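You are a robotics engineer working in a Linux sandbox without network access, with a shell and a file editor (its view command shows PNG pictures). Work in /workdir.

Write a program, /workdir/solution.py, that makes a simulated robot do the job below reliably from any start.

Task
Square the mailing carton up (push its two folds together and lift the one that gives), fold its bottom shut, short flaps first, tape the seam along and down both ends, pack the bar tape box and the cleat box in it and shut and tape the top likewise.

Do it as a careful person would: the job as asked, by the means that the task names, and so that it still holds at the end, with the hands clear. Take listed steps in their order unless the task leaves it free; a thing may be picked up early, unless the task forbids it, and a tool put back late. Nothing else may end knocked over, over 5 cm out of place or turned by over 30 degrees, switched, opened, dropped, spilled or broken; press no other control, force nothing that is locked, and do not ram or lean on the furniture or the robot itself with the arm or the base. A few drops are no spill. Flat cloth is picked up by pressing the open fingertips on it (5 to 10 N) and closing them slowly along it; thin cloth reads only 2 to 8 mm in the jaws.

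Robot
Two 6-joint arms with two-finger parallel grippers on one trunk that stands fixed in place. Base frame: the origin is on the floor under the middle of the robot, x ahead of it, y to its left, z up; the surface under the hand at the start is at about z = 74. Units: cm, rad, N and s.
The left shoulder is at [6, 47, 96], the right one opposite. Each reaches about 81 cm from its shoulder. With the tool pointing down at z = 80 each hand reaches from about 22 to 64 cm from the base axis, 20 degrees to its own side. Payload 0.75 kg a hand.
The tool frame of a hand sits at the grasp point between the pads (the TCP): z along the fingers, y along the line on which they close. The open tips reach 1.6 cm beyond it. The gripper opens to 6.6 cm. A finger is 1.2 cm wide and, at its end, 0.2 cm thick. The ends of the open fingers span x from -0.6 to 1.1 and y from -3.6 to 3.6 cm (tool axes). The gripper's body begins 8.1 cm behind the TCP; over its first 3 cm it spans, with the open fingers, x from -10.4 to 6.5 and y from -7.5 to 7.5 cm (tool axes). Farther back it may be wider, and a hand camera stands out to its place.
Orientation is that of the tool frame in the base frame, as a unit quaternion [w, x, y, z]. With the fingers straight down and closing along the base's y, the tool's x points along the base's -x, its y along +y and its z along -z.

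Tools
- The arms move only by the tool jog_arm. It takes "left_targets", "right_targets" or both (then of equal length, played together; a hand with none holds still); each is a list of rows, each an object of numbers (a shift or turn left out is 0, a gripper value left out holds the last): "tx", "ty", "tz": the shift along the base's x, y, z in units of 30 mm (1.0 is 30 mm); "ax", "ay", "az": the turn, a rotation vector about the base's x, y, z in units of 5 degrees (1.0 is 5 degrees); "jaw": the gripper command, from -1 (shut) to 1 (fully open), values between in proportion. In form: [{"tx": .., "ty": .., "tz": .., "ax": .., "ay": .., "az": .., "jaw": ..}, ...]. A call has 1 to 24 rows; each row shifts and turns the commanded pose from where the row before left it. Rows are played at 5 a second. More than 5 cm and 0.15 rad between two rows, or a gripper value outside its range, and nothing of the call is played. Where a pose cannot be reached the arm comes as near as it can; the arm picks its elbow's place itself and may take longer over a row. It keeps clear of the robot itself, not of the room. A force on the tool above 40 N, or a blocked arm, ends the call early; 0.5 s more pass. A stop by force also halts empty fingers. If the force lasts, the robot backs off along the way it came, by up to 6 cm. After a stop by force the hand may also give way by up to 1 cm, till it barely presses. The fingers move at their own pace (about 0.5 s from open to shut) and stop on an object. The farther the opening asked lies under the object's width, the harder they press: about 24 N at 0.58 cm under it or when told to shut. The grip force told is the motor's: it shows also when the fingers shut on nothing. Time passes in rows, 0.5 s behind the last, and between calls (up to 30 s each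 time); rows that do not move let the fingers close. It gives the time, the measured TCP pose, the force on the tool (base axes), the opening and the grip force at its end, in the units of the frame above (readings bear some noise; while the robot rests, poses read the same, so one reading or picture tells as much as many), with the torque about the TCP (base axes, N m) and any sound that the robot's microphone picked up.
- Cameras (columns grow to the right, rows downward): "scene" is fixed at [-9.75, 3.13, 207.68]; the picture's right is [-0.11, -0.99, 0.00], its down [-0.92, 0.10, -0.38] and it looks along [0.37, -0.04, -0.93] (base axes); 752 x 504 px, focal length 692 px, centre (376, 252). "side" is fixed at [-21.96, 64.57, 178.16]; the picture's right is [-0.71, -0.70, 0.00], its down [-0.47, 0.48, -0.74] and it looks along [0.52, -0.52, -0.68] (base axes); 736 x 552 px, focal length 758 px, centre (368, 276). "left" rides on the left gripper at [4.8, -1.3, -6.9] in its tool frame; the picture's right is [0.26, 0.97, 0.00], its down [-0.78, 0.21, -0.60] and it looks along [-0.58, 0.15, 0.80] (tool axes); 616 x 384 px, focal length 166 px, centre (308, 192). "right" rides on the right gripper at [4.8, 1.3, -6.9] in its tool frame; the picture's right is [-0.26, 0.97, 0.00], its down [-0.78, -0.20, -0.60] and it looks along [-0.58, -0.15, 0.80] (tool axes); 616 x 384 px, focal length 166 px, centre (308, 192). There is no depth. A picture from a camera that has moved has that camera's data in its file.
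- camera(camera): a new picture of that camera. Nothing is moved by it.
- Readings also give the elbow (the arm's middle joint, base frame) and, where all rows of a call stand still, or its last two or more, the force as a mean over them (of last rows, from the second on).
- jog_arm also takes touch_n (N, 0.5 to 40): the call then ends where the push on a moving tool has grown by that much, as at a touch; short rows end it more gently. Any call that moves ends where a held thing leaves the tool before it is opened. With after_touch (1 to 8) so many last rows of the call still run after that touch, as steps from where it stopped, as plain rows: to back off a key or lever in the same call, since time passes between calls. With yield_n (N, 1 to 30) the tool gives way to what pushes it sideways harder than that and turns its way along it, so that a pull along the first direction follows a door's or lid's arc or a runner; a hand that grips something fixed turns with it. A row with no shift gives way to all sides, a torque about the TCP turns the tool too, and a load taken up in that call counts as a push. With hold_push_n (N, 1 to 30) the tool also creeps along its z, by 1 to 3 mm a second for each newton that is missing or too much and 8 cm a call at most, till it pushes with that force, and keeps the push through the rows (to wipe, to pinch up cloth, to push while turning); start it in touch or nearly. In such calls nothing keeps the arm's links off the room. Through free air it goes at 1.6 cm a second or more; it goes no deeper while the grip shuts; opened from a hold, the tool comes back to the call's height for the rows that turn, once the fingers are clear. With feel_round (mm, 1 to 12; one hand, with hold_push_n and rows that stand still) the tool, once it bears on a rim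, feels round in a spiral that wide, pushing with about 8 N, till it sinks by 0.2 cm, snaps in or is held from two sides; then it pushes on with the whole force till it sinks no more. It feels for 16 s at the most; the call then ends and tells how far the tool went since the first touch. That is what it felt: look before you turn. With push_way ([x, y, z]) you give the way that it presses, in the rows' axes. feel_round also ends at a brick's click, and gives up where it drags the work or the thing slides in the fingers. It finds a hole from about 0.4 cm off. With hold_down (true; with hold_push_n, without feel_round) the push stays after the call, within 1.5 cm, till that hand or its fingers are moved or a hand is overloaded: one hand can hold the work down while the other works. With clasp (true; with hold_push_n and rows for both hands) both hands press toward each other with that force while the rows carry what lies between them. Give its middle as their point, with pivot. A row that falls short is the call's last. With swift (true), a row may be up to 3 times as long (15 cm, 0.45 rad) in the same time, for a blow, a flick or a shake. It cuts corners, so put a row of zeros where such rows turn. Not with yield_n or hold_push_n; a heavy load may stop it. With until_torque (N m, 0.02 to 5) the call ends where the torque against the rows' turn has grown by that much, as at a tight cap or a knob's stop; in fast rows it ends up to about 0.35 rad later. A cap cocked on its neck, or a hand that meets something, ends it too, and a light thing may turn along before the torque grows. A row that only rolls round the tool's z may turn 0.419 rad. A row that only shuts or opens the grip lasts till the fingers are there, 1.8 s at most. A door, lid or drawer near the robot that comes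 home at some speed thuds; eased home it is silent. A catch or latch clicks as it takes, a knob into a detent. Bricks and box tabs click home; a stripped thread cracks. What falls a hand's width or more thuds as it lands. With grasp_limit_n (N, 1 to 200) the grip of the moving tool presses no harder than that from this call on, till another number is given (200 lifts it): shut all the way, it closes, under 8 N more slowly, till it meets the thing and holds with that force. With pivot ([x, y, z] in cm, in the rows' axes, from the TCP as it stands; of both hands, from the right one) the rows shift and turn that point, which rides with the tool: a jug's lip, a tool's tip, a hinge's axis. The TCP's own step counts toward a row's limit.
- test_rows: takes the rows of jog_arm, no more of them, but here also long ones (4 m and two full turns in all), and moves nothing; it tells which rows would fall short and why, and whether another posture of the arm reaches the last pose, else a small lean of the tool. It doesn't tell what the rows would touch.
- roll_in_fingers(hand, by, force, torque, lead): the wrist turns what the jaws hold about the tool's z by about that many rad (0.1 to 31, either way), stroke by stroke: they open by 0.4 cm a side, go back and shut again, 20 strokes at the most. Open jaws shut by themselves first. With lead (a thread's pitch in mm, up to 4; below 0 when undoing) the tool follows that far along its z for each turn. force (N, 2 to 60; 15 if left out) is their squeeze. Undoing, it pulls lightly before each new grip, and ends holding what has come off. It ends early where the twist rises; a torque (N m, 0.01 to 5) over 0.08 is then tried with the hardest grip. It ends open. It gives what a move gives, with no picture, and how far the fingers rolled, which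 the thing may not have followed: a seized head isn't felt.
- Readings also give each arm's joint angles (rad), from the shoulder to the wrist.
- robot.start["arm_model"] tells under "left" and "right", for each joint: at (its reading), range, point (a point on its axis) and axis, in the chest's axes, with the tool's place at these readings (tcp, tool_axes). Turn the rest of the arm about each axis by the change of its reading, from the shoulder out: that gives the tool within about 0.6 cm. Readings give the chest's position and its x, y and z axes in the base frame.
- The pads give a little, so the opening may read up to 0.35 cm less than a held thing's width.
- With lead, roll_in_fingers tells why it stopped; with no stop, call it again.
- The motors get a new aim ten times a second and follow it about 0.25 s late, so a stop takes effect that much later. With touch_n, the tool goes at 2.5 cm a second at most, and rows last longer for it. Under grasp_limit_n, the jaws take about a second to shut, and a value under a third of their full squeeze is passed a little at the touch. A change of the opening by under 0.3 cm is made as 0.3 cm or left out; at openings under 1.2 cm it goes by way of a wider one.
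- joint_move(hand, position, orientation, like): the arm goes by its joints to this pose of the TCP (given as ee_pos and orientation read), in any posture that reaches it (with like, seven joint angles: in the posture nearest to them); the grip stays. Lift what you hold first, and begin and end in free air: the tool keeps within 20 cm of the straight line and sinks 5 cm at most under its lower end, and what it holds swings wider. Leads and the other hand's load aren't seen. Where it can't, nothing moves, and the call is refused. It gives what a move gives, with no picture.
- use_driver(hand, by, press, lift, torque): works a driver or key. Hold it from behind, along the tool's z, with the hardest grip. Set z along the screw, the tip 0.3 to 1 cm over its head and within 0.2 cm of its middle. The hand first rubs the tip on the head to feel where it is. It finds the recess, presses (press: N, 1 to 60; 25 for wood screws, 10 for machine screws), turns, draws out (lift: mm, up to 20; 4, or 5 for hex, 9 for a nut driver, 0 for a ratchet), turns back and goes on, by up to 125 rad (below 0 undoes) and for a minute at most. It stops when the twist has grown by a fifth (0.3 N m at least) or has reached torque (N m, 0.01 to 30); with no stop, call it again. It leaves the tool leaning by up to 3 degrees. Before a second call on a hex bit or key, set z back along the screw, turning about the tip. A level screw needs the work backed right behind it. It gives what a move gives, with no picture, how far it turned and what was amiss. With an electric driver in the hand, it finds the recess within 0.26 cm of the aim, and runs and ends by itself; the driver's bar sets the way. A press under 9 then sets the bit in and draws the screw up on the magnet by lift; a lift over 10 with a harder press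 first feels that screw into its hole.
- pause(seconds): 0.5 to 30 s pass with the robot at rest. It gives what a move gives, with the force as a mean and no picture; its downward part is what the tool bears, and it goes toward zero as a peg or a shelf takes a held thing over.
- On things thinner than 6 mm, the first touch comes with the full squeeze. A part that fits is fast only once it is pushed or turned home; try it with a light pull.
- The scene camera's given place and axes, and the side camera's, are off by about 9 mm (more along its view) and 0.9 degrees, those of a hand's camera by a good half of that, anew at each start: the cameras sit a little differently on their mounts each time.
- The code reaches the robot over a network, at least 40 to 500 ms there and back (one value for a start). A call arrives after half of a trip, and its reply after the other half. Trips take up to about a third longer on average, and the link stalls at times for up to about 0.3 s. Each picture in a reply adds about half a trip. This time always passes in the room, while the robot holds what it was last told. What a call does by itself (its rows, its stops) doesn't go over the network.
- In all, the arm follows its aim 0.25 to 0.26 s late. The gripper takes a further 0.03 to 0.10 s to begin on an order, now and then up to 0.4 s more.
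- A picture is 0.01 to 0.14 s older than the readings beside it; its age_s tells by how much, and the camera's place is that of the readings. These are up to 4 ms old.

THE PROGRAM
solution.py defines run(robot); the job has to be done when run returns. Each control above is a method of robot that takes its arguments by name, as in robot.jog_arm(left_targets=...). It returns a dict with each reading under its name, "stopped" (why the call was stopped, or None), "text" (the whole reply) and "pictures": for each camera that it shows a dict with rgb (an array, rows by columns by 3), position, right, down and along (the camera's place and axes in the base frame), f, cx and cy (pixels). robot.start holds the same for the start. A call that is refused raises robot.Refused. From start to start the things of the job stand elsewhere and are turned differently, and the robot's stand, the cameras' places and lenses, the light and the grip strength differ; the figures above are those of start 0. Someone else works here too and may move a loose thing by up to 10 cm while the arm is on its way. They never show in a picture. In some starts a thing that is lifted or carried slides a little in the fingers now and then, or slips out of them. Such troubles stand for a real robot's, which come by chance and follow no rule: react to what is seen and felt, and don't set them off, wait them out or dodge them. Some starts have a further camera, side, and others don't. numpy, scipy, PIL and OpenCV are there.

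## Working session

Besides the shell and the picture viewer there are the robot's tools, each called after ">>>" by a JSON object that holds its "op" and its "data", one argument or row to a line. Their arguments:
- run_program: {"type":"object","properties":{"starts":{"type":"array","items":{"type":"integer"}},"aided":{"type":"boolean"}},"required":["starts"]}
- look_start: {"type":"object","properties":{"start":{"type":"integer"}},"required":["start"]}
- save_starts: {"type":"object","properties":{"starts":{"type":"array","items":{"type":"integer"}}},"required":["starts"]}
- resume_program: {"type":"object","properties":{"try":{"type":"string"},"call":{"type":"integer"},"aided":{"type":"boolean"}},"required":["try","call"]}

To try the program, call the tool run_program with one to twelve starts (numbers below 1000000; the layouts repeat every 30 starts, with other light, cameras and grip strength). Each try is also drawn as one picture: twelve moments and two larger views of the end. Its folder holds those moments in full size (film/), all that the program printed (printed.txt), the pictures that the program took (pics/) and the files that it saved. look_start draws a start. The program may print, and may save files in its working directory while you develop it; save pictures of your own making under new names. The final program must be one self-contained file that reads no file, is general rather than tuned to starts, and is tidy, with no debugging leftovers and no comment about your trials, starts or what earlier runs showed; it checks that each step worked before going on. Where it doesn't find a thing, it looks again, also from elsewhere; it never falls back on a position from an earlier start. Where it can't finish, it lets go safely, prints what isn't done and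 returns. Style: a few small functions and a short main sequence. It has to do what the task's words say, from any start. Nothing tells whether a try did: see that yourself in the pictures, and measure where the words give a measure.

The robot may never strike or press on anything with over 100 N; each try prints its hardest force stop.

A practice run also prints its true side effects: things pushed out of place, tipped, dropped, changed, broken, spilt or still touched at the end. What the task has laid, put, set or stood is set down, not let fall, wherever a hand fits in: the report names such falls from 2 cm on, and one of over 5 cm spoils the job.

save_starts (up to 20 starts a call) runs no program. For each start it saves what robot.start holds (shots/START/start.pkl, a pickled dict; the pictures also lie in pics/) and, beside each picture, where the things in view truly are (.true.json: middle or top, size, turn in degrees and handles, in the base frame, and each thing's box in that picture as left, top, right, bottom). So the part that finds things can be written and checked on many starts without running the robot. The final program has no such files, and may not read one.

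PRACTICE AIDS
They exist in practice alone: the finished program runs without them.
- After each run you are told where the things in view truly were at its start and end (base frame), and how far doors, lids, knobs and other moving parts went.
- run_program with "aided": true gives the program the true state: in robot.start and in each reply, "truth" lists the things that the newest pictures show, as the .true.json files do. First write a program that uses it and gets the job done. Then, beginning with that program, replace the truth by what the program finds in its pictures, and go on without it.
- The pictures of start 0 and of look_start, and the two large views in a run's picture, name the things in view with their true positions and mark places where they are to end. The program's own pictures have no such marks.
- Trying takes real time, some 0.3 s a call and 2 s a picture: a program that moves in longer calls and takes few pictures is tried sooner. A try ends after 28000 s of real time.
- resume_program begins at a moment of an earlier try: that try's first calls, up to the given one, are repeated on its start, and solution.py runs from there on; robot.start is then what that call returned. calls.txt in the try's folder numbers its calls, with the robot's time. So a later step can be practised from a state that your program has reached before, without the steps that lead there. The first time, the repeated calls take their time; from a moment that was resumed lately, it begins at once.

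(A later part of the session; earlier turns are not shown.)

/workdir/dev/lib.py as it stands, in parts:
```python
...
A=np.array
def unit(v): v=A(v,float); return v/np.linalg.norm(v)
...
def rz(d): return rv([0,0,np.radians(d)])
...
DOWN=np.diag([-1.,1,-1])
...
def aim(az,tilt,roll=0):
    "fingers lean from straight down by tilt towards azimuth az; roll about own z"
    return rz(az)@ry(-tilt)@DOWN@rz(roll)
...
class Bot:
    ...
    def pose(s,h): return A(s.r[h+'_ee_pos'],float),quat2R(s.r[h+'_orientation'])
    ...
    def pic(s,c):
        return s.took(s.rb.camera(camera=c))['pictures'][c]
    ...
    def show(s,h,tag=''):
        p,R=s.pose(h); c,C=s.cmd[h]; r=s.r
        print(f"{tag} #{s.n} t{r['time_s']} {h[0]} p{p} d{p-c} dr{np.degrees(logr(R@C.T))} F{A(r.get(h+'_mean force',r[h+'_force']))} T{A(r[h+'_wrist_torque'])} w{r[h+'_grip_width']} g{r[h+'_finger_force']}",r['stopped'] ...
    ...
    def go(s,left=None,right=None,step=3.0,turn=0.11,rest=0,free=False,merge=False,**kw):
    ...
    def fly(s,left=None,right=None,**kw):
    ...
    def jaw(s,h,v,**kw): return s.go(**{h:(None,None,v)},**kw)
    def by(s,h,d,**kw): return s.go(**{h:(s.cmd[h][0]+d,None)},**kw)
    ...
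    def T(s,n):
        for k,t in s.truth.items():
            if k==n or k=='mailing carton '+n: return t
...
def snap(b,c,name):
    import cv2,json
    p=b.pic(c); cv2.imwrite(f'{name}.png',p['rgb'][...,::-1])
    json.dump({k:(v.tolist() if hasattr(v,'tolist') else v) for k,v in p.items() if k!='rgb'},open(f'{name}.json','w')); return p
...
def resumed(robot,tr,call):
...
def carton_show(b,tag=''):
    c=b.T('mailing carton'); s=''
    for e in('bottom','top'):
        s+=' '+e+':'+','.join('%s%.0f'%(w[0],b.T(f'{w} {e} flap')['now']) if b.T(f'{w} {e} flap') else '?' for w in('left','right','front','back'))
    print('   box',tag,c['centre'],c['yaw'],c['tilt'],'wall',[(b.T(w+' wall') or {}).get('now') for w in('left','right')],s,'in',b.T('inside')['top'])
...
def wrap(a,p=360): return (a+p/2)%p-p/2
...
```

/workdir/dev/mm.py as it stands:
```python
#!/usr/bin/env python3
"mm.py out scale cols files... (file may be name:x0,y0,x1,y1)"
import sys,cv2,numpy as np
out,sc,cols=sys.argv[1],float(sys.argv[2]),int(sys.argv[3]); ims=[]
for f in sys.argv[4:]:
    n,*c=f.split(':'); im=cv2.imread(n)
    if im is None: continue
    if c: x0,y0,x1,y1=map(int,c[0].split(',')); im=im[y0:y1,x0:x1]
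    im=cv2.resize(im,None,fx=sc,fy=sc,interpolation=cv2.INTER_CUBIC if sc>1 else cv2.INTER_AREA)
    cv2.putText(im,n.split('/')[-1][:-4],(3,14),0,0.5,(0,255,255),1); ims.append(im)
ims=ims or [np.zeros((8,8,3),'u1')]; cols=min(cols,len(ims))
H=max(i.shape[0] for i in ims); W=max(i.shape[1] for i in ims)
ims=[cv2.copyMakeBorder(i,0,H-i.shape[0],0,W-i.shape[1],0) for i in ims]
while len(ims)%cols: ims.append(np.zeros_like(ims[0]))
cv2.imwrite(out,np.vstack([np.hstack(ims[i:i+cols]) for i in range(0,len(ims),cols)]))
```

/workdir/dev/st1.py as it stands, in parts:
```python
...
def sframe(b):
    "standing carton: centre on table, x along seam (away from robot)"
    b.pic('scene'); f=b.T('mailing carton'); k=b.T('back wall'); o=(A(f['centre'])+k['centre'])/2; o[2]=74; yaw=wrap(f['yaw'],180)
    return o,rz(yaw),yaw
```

```bash
cd /workdir; d=$(dev/last); cat $d/log.txt | cut -c1-130
```

```text
 #153 t298.8 r p[40.46 -6.13 90.31] d[-0.13  0.58  1.8 ] dr[ 2.   -0.82 -0.22] F[-1.13 -0.02 11.62] T[0.01 0.16 0.01] w0.0 g15.9  
 #153 t298.8 l p[41.58  9.77 90.53] d[ 0.07 -0.94  2.02] dr[-2.34 -1.14 -0.28] F[-0.63 -1.37 16.42] T[0.42 0.07 0.  ] w0.0 g12.0  
   box in [34.0, 2.6, 86.1] -93.0 90 wall [87.7, 87.7]  bottom:l125,r122,f-0,b-1 top:l0,r-0,f-1,b2 in [41.2, 2.3, 90.6]
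   box rel [33.7, 2.8, 86.1] -93.0 90 wall [87.7, 87.7]  bottom:l72,r70,f-0,b-1 top:l0,r-0,f2,b-0 in [40.9, 2.4, 90.6]
   box rel [33.7, 2.8, 86.1] -93.0 90 wall [87.7, 87.7]  bottom:l72,r70,f-0,b-1 top:l0,r-0,f2,b-0 in [40.9, 2.4, 90.6]
call 158
 #160 t327.4 r p[40.54 -6.05 90.36] d[-0.05  0.66  1.85] dr[ 1.92 -0.85 -0.4 ] F[ 0.62  1.54 13.89] T[-0.22  0.25  0.08] w0.0 g16.
 #160 t327.4 l p[41.58  9.89 90.48] d[ 0.07 -0.82  1.97] dr[-2.26 -1.27 -0.41] F[-0.24 -1.76 15.87] T[ 0.39 -0.11 -0.07] w0.0 g11.
   box in [34.0, 2.8, 86.1] -93.0 90 wall [87.3, 87.3]  bottom:l125,r123,f-0,b-1 top:l0,r-0,f-0,b2 in [41.1, 2.5, 90.6]
   box rel [33.7, 2.9, 86.1] -93.0 90 wall [87.2, 87.2]  bottom:l75,r73,f-0,b-1 top:l0,r-0,f2,b0 in [40.9, 2.5, 90.6]
   box rel [33.7, 2.9, 86.1] -93.0 90 wall [87.2, 87.2]  bottom:l75,r73,f-0,b-1 top:l0,r-0,f2,b0 in [40.9, 2.5, 90.6]
call 165
 #167 t375.9 r p[40.58 -6.05 90.37] d[-0.01  0.66  1.86] dr[ 2.28 -0.81 -0.55] F[ 0.75  1.96 13.87] T[-0.15  0.24 -0.01] w0.0 g16.
 #167 t375.9 l p[41.68  9.81 90.43] d[ 0.17 -0.9   1.92] dr[-2.68 -1.57 -0.05] F[ 1.   -2.74 16.25] T[ 0.36 -0.08 -0.02] w0.0 g11.
   box in [34.0, 2.9, 86.1] -93.0 90 wall [87.2, 87.2]  bottom:l125,r122,f-0,b-1 top:l0,r-0,f-0,b2 in [41.2, 2.5, 90.6]
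   box rel [33.7, 3.0, 86.1] -93.0 90 wall [87.2, 87.2]  bottom:l75,r73,f-0,b-1 top:l0,r-0,f1,b0 in [40.9, 2.6, 90.6]
   box rel [33.7, 3.0, 86.1] -93.0 90 wall [87.2, 87.2]  bottom:l75,r73,f-0,b-1 top:l0,r-0,f1,b0 in [40.9, 2.6, 90.6]
call 172
call 174
```

```bash
cd /workdir
cat > solution.py <<'E'
import sys; sys.path.insert(0,'/workdir/dev')
from st1 import *
@main
def run(robot,B):
    b=resumed(robot,'037',174); B.append(b)
    o,C,yaw=sframe(b); yaw=wrap(yaw-90,180)+90; C=rz(yaw)
    b.fly(left=([36,26,102],aim(-90,50,180)))
    p=o+C@[-4,7.1,22.7]; R=aim(yaw,10,180)
    b.fly(right=[(b.cmd['right'][0]+[0,0,2],None,0),(p+[0,0,5],R,0)]); b.go(right=(p,R),step=1.5); b.jaw('right',-1,rest=3)
    o2=A([42,-8,74]); path=[]
    for u in np.linspace(0,1,7):
        Z=rz((180-yaw)*u); path.append((o+(o2-o)*u+Z@(p-o)+[0,0,1.5],Z@R))
    b.go(right=path,step=2); b.by('right',[0,0,-1.5],step=0.7); b.jaw('right',0,rest=2); b.by('right',[0,0,5])
    o,C,yaw=sframe(b); carton_show(b); print(o,yaw,'call',b.n)
    if abs(yaw)>30: o,C,yaw=o2,rz(0),0
    def P(*L):
        w={}
        for h,s in(('left',1),('right',-1)):
            R=aim(yaw-90*s,50,180); w[h]=[(o+C@[0,s*(7-d),17+z]-R[:,2]*1.6,R,1) for d,z in L]
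        return w
    b.fly(**P((-3,11))); b.go(**P((-2.5,5.5)))
    for i,(d,z) in enumerate(((0.5,5.5),(2,5))):
        b.go(**P((d,z)),step=1); b.show('right'); b.show('left'); b.pic('scene'); carton_show(b,'in')
    b.go(**P((-3,5.5))); b.by('right',[0,0,6]); o,C,yaw=sframe(b); print('call',b.n)
    R=aim(yaw+90,0,180); Q=lambda z:(o+C@[0,-2.5,17+z+1.6],R,1)
    b.fly(right=[Q(10),Q(4)])
    for z in(2,1,0,-1,-2):
        b.go(right=Q(z),step=0.7,rest=2); b.show('right'); snap(b,'side','s%d'%z); b.pic('scene'); carton_show(b,z); print('call',b.n)
E
python3 dev/dry.py
```

```text
[40.85  2.3  74.  ] 87.0 call 184
call 193
NO POSTURE right [ 43.35   2.17 102.6 ]
STOPPED 
dry done
```

>>> {"op": "resume_program", "data": {
  "try": "037_start0",
  "call": 174,
  "aided": true
}}

```text
start 0: the program ran to its end; ended at 443 s after 35 calls; force stops 0; side effects: mail carton left bottom is still touched; mail carton right bottom is still touched; picture: runs/038_start0/film.png
truly, at the start (base frame, cm): mailing carton middle [41.3, -16.9, 74.2], turned -82.0 degrees; bar tape box middle [52.0, 17.0, 76.5], turned -90.0 degrees; mailing carton inside top [36.9, -17.6, 81.3], turned -82.0 degrees; cleat box middle [36.8, 11.1, 75.5], turned -38.0 degrees; mailing carton back wall middle [43.4, -30.7, 75.1], turned to 178.0 degrees (shut 90.0, open 0.0); mailing carton back top flap middle [52.0, -29.5, 75.1], turned to 0.0 degrees (shut 90.0, open 0.0); mailing carton back bottom flap middle [34.9, -32.0, 75.1], turned to 0.0 degrees (shut 90.0, open 0.0); red tape gun middle [47.2, -49.8, 76.9], turned 15.0 degrees; mailing carton front top flap middle [49.9, -15.6, 74.2], turned to 0.0 degrees (shut 90.0, open 0.0); mailing carton left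 wall middle [40.9, -13.9, 74.8], turned to 2.0 degrees (shut 90.0, open 0.0); mailing carton left top flap middle [49.1, -12.7, 74.8], turned to 0.0 degrees (shut 90.0, open 0.0); mailing carton front bottom flap middle [32.8, -18.2, 74.2], turned to 0.0 degrees (shut 90.0, open 0.0); mailing carton left bottom flap middle [32.8, -15.1, 74.8], turned to 0.0 degrees (shut 90.0, open 0.0); derailleur leaflet middle [78.9, -38.0, 87.3], turned -90.0 degrees
truly, at the end (base frame, cm): mailing carton middle [41.8, -14.7, 86.1], turned 0.0 degrees; bar tape box middle [47.1, 36.2, 76.5], turned 1.0 degrees; mailing carton inside top [41.8, -7.5, 90.6], turned 0.0 degrees; cleat box middle [33.3, 36.2, 75.5], turned -1.0 degrees; mailing carton back bottom flap middle [42.2, -0.4, 94.8], turned to 1.2 degrees (shut 90.0, open 0.0); mailing carton front bottom flap middle [41.8, -14.6, 94.8], turned to 1.3 degrees (shut 90.0, open 0.0); mailing carton left bottom flap middle [35.4, -7.6, 90.3], turned to 97.7 degrees (shut 90.0, open 0.0); mailing carton right bottom flap middle [48.6, -7.5, 90.5], turned to 94.9 degrees (shut 90.0, open 0.0); mailing carton back wall middle [42.2, -0.4, 86.1], turned to 91.5 degrees (shut 90.0, open 0.0); mailing carton left wall middle [31.8, -7.4, 86.1], turned to 88.5 degrees (shut 90.0, open 0.0); mailing carton right wall middle [52.2, -7.6, 86.1], turned to 88.5 degrees (shut 90.0, open 0.0); mailing carton front top flap middle [41.8, -14.6, 77.5], turned to 1.2 degrees (shut 90.0, open 0.0); mailing carton left top flap middle [31.8, -7.4, 77.9], turned to 0.0 degrees (shut 90.0, open 0.0); mailing carton back top flap middle [42.2, -0.4, 77.5], turned to 0.5 degrees (shut 90.0, open 0.0); mailing carton right top flap middle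 [52.2, -7.6, 77.9], turned to -0.0 degrees (shut 90.0, open 0.0); carton leaflet middle [68.0, 18.4, 87.3], turned -89.0 degrees
truly, parts that move: mailing carton back wall turns from 90 (shut) to 0 (open) degrees: 178 at the start, 90.2 to 178 on the way, 91.5 at the end; mailing carton back top flap turns from 90 (shut) to 0 (open) degrees: 0 at the start, -0.1 to 2.4 on the way, 0.5 at the end; mailing carton back bottom flap turns from 90 (shut) to 0 (open) degrees: 0 at the start, -1.2 to 10.1 on the way, 1.2 at the end; mailing carton front top flap turns from 90 (shut) to 0 (open) degrees: 0 at the start, -0.7 to 1.7 on the way, 1.2 at the end; mailing carton left wall turns from 90 (shut) to 0 (open) degrees: 2 at the start, 2 to 89.8 on the way, 88.5 at the end; mailing carton left top flap turns from 90 (shut) to 0 (open) degrees: 0 at the start, 0 to 0 on the way, 0 at the end; mailing carton front bottom flap turns from 90 (shut) to 0 (open) degrees: 0 at the start, -1.6 to 11 on the way, 1.3 at the end; mailing carton left bottom flap turns from 90 (shut) to 0 (open) degrees: 0 at the start, 0 to 125.3 on the way, 97.7 at the end
```

```bash
cd /workdir; d=$(dev/last); cat $d/log.txt | cut -c1-130; python3 dev/mm.py m.png 1.3 3 $d/s2.png:260,90,560,380 $d/s0.png:260,90,560,380 $d/s-2.png:260,90,560,380
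```

```text
   box  [41.3, -14.6, 86.1] 0.0 90 wall [86.9, 86.9]  bottom:l75,r73,f-2,b-1 top:l0,r-0,f1,b0 in [41.3, -7.4, 90.6]
[41.65 -7.4  74.  ] 0.0 call 184
 #187 t419.4 r p[ 41.95 -15.72  97.43] d[ 0.3  -0.59 -0.1 ] dr[ 0.09 -0.18 -1.34] F[-6.3 -7.1  0. ] T[0.08 0.01 0.22] w6.61 g0.2  
 #187 t419.4 l p[42.47  1.09 97.34] d[ 0.82  0.76 -0.19] dr[ 0.42 -0.31  0.68] F[-6.3 11.   0.2] T[-0.05  0.08 -0.28] w6.55 g0.1  
   box in [41.6, -14.8, 86.1] -1.0 90 wall [89.1, 89.1]  bottom:l75,r73,f8,b7 top:l0,r-0,f1,b0 in [41.7, -7.6, 90.6]
 #189 t421.3 r p[ 42.88 -15.54  96.86] d[ 1.23 -1.91 -0.17] dr[-0.49 -0.5  -2.38] F[ -8.  -17.    2.3] T[0.17 0.18 0.51] w6.58 g0.
 #189 t421.3 l p[43.78  0.87 96.77] d[ 2.13  2.04 -0.26] dr[ 1.11 -0.88  1.75] F[-7.9 19.   2. ] T[-0.01  0.19 -0.68] w6.55 g0.0  
   box in [41.7, -14.8, 86.1] -1.0 90 wall [89.8, 89.8]  bottom:l75,r74,f11,b10 top:l0,r-0,f1,b0 in [41.8, -7.6, 90.6]
call 193
 #195 t430.9 r p[41.51 -9.92 94.91] d[-0.1   0.03  0.31] dr[-0.08  0.08  0.03] F[8.39 9.43 0.47] T[-0.11 -0.01 -0.08] w6.61 g0.0  
   box 2 [41.4, -14.6, 86.1] -1.0 90 wall [88.5, 88.5]  bottom:l75,r73,f1,b1 top:l0,r-0,f1,b0 in [41.5, -7.5, 90.6]
call 197
 #198 t433.7 r p[41.51 -9.96 93.79] d[-0.1  -0.01  0.19] dr[ 0.16 -0.    0.03] F[4.43 4.97 3.19] T[-0.02  0.09 -0.04] w6.58 g0.0  
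   box 1 [41.6, -14.7, 86.1] 0.0 90 wall [88.5, 88.5]  bottom:l78,r77,f1,b1 top:l0,r-0,f1,b0 in [41.6, -7.5, 90.6]
call 200
 #201 t436.5 r p[ 41.48 -10.02  92.95] d[-0.13 -0.07  0.35] dr[ 0.24 -0.25  0.03] F[3.8  4.96 3.63] T[-0.07  0.09 -0.03] w6.58 g0.
   box 0 [41.7, -14.7, 86.1] 0.0 90 wall [88.5, 88.5]  bottom:l85,r84,f1,b1 top:l0,r-0,f1,b0 in [41.8, -7.5, 90.6]
call 203
 #204 t439.3 r p[ 41.46 -10.    92.33] d[-0.15 -0.05  0.73] dr[ 0.4  -0.41  0.03] F[1.34 2.55 4.55] T[-0.05  0.11 -0.01] w6.55 g0.
   box -1 [41.8, -14.7, 86.1] 0.0 90 wall [88.5, 88.5]  bottom:l90,r89,f1,b1 top:l0,r-0,f1,b0 in [41.8, -7.5, 90.6]
call 206
 #207 t442.1 r p[ 41.43 -10.03  91.56] d[-0.18 -0.08  0.96] dr[ 0.64 -0.49  0.03] F[-0.16  1.02  5.13] T[-0.03  0.09 -0.04] w6.61 
   box -2 [41.8, -14.7, 86.1] 0.0 90 wall [88.5, 88.5]  bottom:l98,r95,f1,b1 top:l0,r-0,f1,b0 in [41.8, -7.5, 90.6]
call 209
```

View /workdir/m.png

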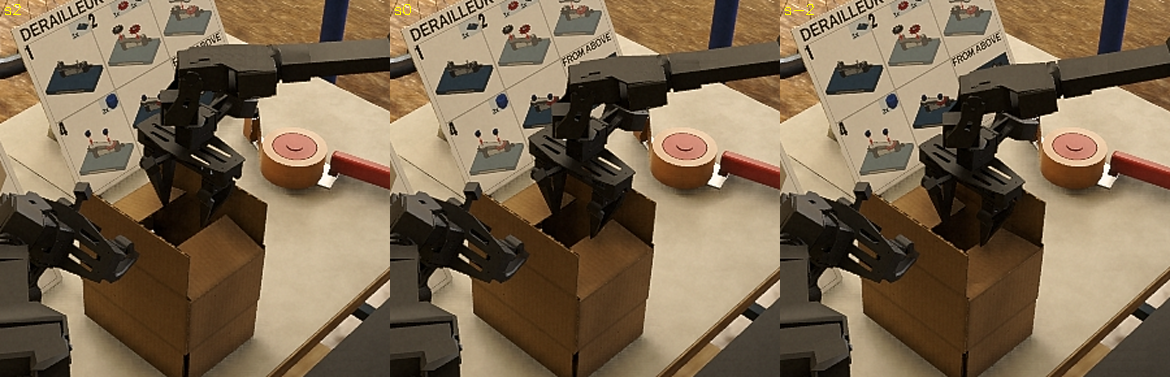

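```bash
cd /workdir
cat >> dev/st1.py <<'E'
def gun_in_tool(b):
    "truth: gun frame (origin roller centre) in the reported tool frame"
    g=b.T('red tape gun'); p,R=b.pose('right'); c=A(g['centre']); h=A(g['handles'][0])
    d=unit(c-h); y=R[:,1]*b.gs; n=unit(np.cross(d,y)); e=np.cross(n,d); a=np.arctan2(1.73,9.37)
    G=np.column_stack([d*np.cos(a)-e*np.sin(a),d*np.sin(a)+e*np.cos(a),n]); r=c+G@[14.15,-5.05,0]
    print('   gun roller',r,'axis',G[:,2],'nose',G[:,0],'in tool',R.T@(r-p),R.T@G[:,0])
    return R.T@(r-p),R.T@G
def gun_pose(rel,P,C,u):
    u=np.radians(u); X,Y,Z=C.T; G=np.column_stack([np.cos(u)*Z+np.sin(u)*X,np.sin(u)*Z-np.cos(u)*X,-Y]); R=G@rel[1].T
    return P-R@rel[0],R
E
cat > solution.py <<'E'
import sys; sys.path.insert(0,'/workdir/dev')
from st1 import *
@main
def run(robot,B):
    b=resumed(robot,'038',209); B.append(b)
    o,C,yaw=sframe(b)
    def P(s,X,*L,t=65):
        R=aim(yaw-90*s,t,180); return [(o+C@[X,s*(7-d),17+z]-R[:,2]*1.6,R,1) for d,z in L]
    b.fly(left=P(1,-3,(-3,6))); b.go(left=P(1,-3,(0.5,5.8),(2.5,5)),step=1); b.show('left'); b.pic('scene'); carton_show(b)
    b.go(left=P(1,-3,(4.3,2.8),(4.8,1),(4.8,-0.6)),step=1); b.show('left'); snap(b,'side','s0'); b.pic('scene'); carton_show(b)
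    b.by('right',[0,-1,11]); o,C,yaw=sframe(b); carton_show(b)
    b.fly(right=P(-1,0,(-2,10),(-3,6),t=50)); b.go(right=P(-1,0,(0.5,5.8),(2.5,5),(4,2.5),(4,1),(4,-0.8),t=50),step=1); b.show('right'); snap(b,'side','s1'); b.pic('scene'); carton_show(b); print('call',b.n)
    b.go(left=P(1,-3,(4.8,1.8),(8.3,1.6),(8.3,-0.8)),step=1); b.show('left'); b.go(right=P(-1,0,(2,3),(-2,10),t=50)); snap(b,'side','s2'); b.pic('scene'); carton_show(b); print('call',b.n)
    g=b.T('red tape gun'); G=rz(g['yaw']); c=A(g['centre']); h=c+G@[-10,-1.73,0]; h[2]=76.3; R=G@DOWN; b.gs=1
    b.fly(right=[([38,-35,102],None),(h+[0,0,10],R,1)]); b.go(right=(h,R),step=1.5); b.jaw('right',-1,rest=4); b.show('right')
    b.go(right=[(h+G@[22*(1-np.cos(a))*0.8,0,24*np.sin(a)],R) for a in np.radians([15,30,45,60,75,90])]+[(h+G@[14,0,32],R)],step=2.5); snap(b,'side','s3'); gun_in_tool(b); print('call',b.n)
    b.fly(right=[([45,-35,112],aim(90,0,180)),([45,-30,114],aim(90,85,180))]); snap(b,'side','s4'); gun_in_tool(b)
    b.go(right=([45,-30,114],aim(90,70,180))); snap(b,'side','s5'); snap(b,'right','r5'); gun_in_tool(b); print('call',b.n)
E
python3 dev/dry.py
```

```text
call 220
call 223
   gun roller [ 62.18 -51.01  76.99] axis [-0.01  0.01  1.  ] nose [0.97 0.26 0.  ] in tool [-9.06 -2.73 32.68] [-1.    0.    0.02]
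call 228
   gun roller [ 55.69 -37.41  76.56] axis [ 0.02 -0.04 -1.  ] nose [ 0.81  0.59 -0.01] in tool [-38.81   9.76  -4.  ] [0.03 0.81 0.59]
   gun roller [ 55.69 -37.41  76.72] axis [ 0.01 -0.02 -1.  ] nose [ 0.81  0.59 -0.  ] in tool [-38.02  10.27   5.76] [0.19 0.82 0.55]
call 231
dry done
```

>>> {"op": "resume_program", "data": {
  "try": "038_start0",
  "call": 209,
  "aided": true
}}

```text
start 0: the program ran to its end; ended at 462 s after 11 calls; force stops 1, the hardest at 40 N; side effects: mail carton back is still touched; mail carton front bottom is still touched; picture: runs/039_start0/film.png
truly, at the start (base frame, cm): mailing carton middle [41.3, -16.9, 74.2], turned -82.0 degrees; bar tape box middle [52.0, 17.0, 76.5], turned -90.0 degrees; mailing carton inside top [36.9, -17.6, 81.3], turned -82.0 degrees; cleat box middle [36.8, 11.1, 75.5], turned -38.0 degrees; mailing carton back wall middle [43.4, -30.7, 75.1], turned to 178.0 degrees (shut 90.0, open 0.0); mailing carton back top flap middle [52.0, -29.5, 75.1], turned to 0.0 degrees (shut 90.0, open 0.0); mailing carton back bottom flap middle [34.9, -32.0, 75.1], turned to 0.0 degrees (shut 90.0, open 0.0); red tape gun middle [47.2, -49.8, 76.9], turned 15.0 degrees; mailing carton front top flap middle [49.9, -15.6, 74.2], turned to 0.0 degrees (shut 90.0, open 0.0); mailing carton left wall middle [40.9, -13.9, 74.8], turned to 2.0 degrees (shut 90.0, open 0.0); mailing carton left top flap middle [49.1, -12.7, 74.8], turned to 0.0 degrees (shut 90.0, open 0.0); mailing carton front bottom flap middle [32.8, -18.2, 74.2], turned to 0.0 degrees (shut 90.0, open 0.0); mailing carton left bottom flap middle [32.8, -15.1, 74.8], turned to 0.0 degrees (shut 90.0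, open 0.0); derailleur leaflet middle [78.9, -38.0, 87.3], turned -90.0 degrees
truly, at the end (base frame, cm): mailing carton middle [44.7, -18.4, 86.1], turned 2.0 degrees; bar tape box middle [47.1, 36.2, 76.5], turned 1.0 degrees; mailing carton inside top [44.4, -11.2, 90.6], turned 2.0 degrees; cleat box middle [33.3, 36.2, 75.5], turned -1.0 degrees; mailing carton front bottom flap middle [44.6, -17.7, 94.7], turned to 10.2 degrees (shut 90.0, open 0.0); mailing carton back wall middle [44.2, -4.0, 86.1], turned to 90.3 degrees (shut 90.0, open 0.0); mailing carton back bottom flap middle [44.2, -4.1, 94.8], turned to 1.5 degrees (shut 90.0, open 0.0); mailing carton left bottom flap middle [37.7, -11.4, 91.8], turned to 74.8 degrees (shut 90.0, open 0.0); mailing carton left wall middle [34.3, -11.5, 86.1], turned to 89.7 degrees (shut 90.0, open 0.0); mailing carton right bottom flap middle [51.2, -10.9, 91.8], turned to 73.4 degrees (shut 90.0, open 0.0); mailing carton back top flap middle [44.2, -4.1, 77.5], turned to 1.9 degrees (shut 90.0, open 0.0); mailing carton left top flap middle [34.3, -11.5, 77.9], turned to 0.0 degrees (shut 90.0, open 0.0); mailing carton right wall middle [54.6, -10.8, 86.1], turned to 89.7 degrees (shut 90.0, open 0.0); mailing carton right top flap middle [54.6, -10.9, 77.9], turned to -0.0 degrees (shut 90.0, open 0.0); mailing carton front top flap middle [44.7, -18.5, 77.5], turned to -1.8 degrees (shut 90.0, open 0.0); carton leaflet middle [68.0, 18.4, 87.3], turned -89.0 degrees
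truly, parts that move: mailing carton back wall turns from 90 (shut) to 0 (open) degrees: 178 at the start, 90.2 to 178 on the way, 90.3 at the end; mailing carton back top flap turns from 90 (shut) to 0 (open) degrees: 0 at the start, -0.1 to 1.9 on the way, 1.9 at the end; mailing carton back bottom flap turns from 90 (shut) to 0 (open) degrees: 0 at the start, -1.2 to 10.1 on the way, 1.5 at the end; mailing carton front top flap turns from 90 (shut) to 0 (open) degrees: 0 at the start, -1.8 to 2 on the way, -1.8 at the end; mailing carton left wall turns from 90 (shut) to 0 (open) degrees: 2 at the start, 2 to 89.8 on the way, 89.7 at the end; mailing carton left top flap turns from 90 (shut) to 0 (open) degrees: 0 at the start, 0 to 0 on the way, 0 at the end; mailing carton front bottom flap turns from 90 (shut) to 0 (open) degrees: 0 at the start, -1.6 to 11 on the way, 10.2 at the end; mailing carton left bottom flap turns from 90 (shut) to 0 (open) degrees: 0 at the start, 0 to 104.6 on the way, 74.8 at the end
```

```bash
cd /workdir; d=$(dev/last); cat $d/log.txt | cut -c1-140; python3 dev/mm.py m.png 1.1 3 $d/s0.png:230,60,590,380 $d/s1.png:230,60,590,380 $d/s2.png:230,60,590,380 $d/s3.png:330,0,690,320 $d/s5.png:300,0,660,320 $d/r5.png:130,30,490,350
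```

```text
 #212 t447.8 l p[39.76 -0.9  96.74] d[0.76 0.7  0.06] dr[-0.4  -0.16  1.26] F[-4.7 10.8  2. ] T[ 0.01  0.01 -0.04] w6.55 g0.1  
   box  [42.1, -16.2, 86.1] 0.0 85 wall [87.2, 87.2]  bottom:l105,r95,f1,b7 top:l0,r-0,f2,b0 in [42.1, -9.4, 91.2]
 #214 t450.6 l p[39.27 -3.65 91.36] d[0.27 0.25 0.28] dr[-0.4  -0.51  0.71] F[1.1 1.6 5.4] T[ 0.04 -0.03  0.07] w6.55 g0.1  
   box  [42.7, -20.4, 86.1] -1.0 90 wall [87.7, 87.7]  bottom:l102,r78,f1,b2 top:l0,r-0,f2,b-0 in [42.8, -13.2, 90.6]
   box  [42.6, -20.7, 86.1] -1.0 90 wall [87.6, 87.6]  bottom:l75,r73,f1,b2 top:l0,r-0,f2,b-0 in [42.7, -13.5, 90.6]
STOP stopped in row 13 (right hand): the force on the tool passed its limit at 40 N (the readings are from after the stop); the commanded po
STOPPED [ WARN:0@0.024] global loadsave.cpp:275 findDecoder imread_('/workdir/runs/039_start0/s1.png'): can't open/read file: check file path/integrity
[ WARN:0@0.024] global loadsave.cpp:275 findDecoder imread_('/workdir/runs/039_start0/s2.png'): can't open/read file: check file path/integrity
[ WARN:0@0.024] global loadsave.cpp:275 findDecoder imread_('/workdir/runs/039_start0/s3.png'): can't open/read file: check file path/integrity
[ WARN:0@0.024] global loadsave.cpp:275 findDecoder imread_('/workdir/runs/039_start0/s5.png'): can't open/read file: check file path/integrity
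[ WARN:0@0.024] global loadsave.cpp:275 findDecoder imread_('/workdir/runs/039_start0/r5.png'): can't open/read file: check file path/integrity
```

View /workdir/m.png

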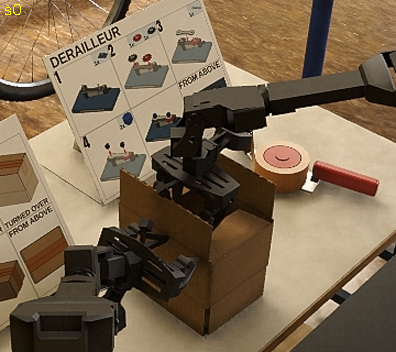

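```bash
cd /workdir; ls; wc -l dev/*.py solution.py
```

```text
dev
m.png
m2.png
mont.py
pics
runs
shots
solution.py
start0
summ.py
z.py
   25 dev/dry.py
   12 dev/fric.py
  190 dev/lib.py
   15 dev/mm.py
   36 dev/st1.py
   11 dev/top.py
   28 dev/vis.py
   18 solution.py
  335 total
```

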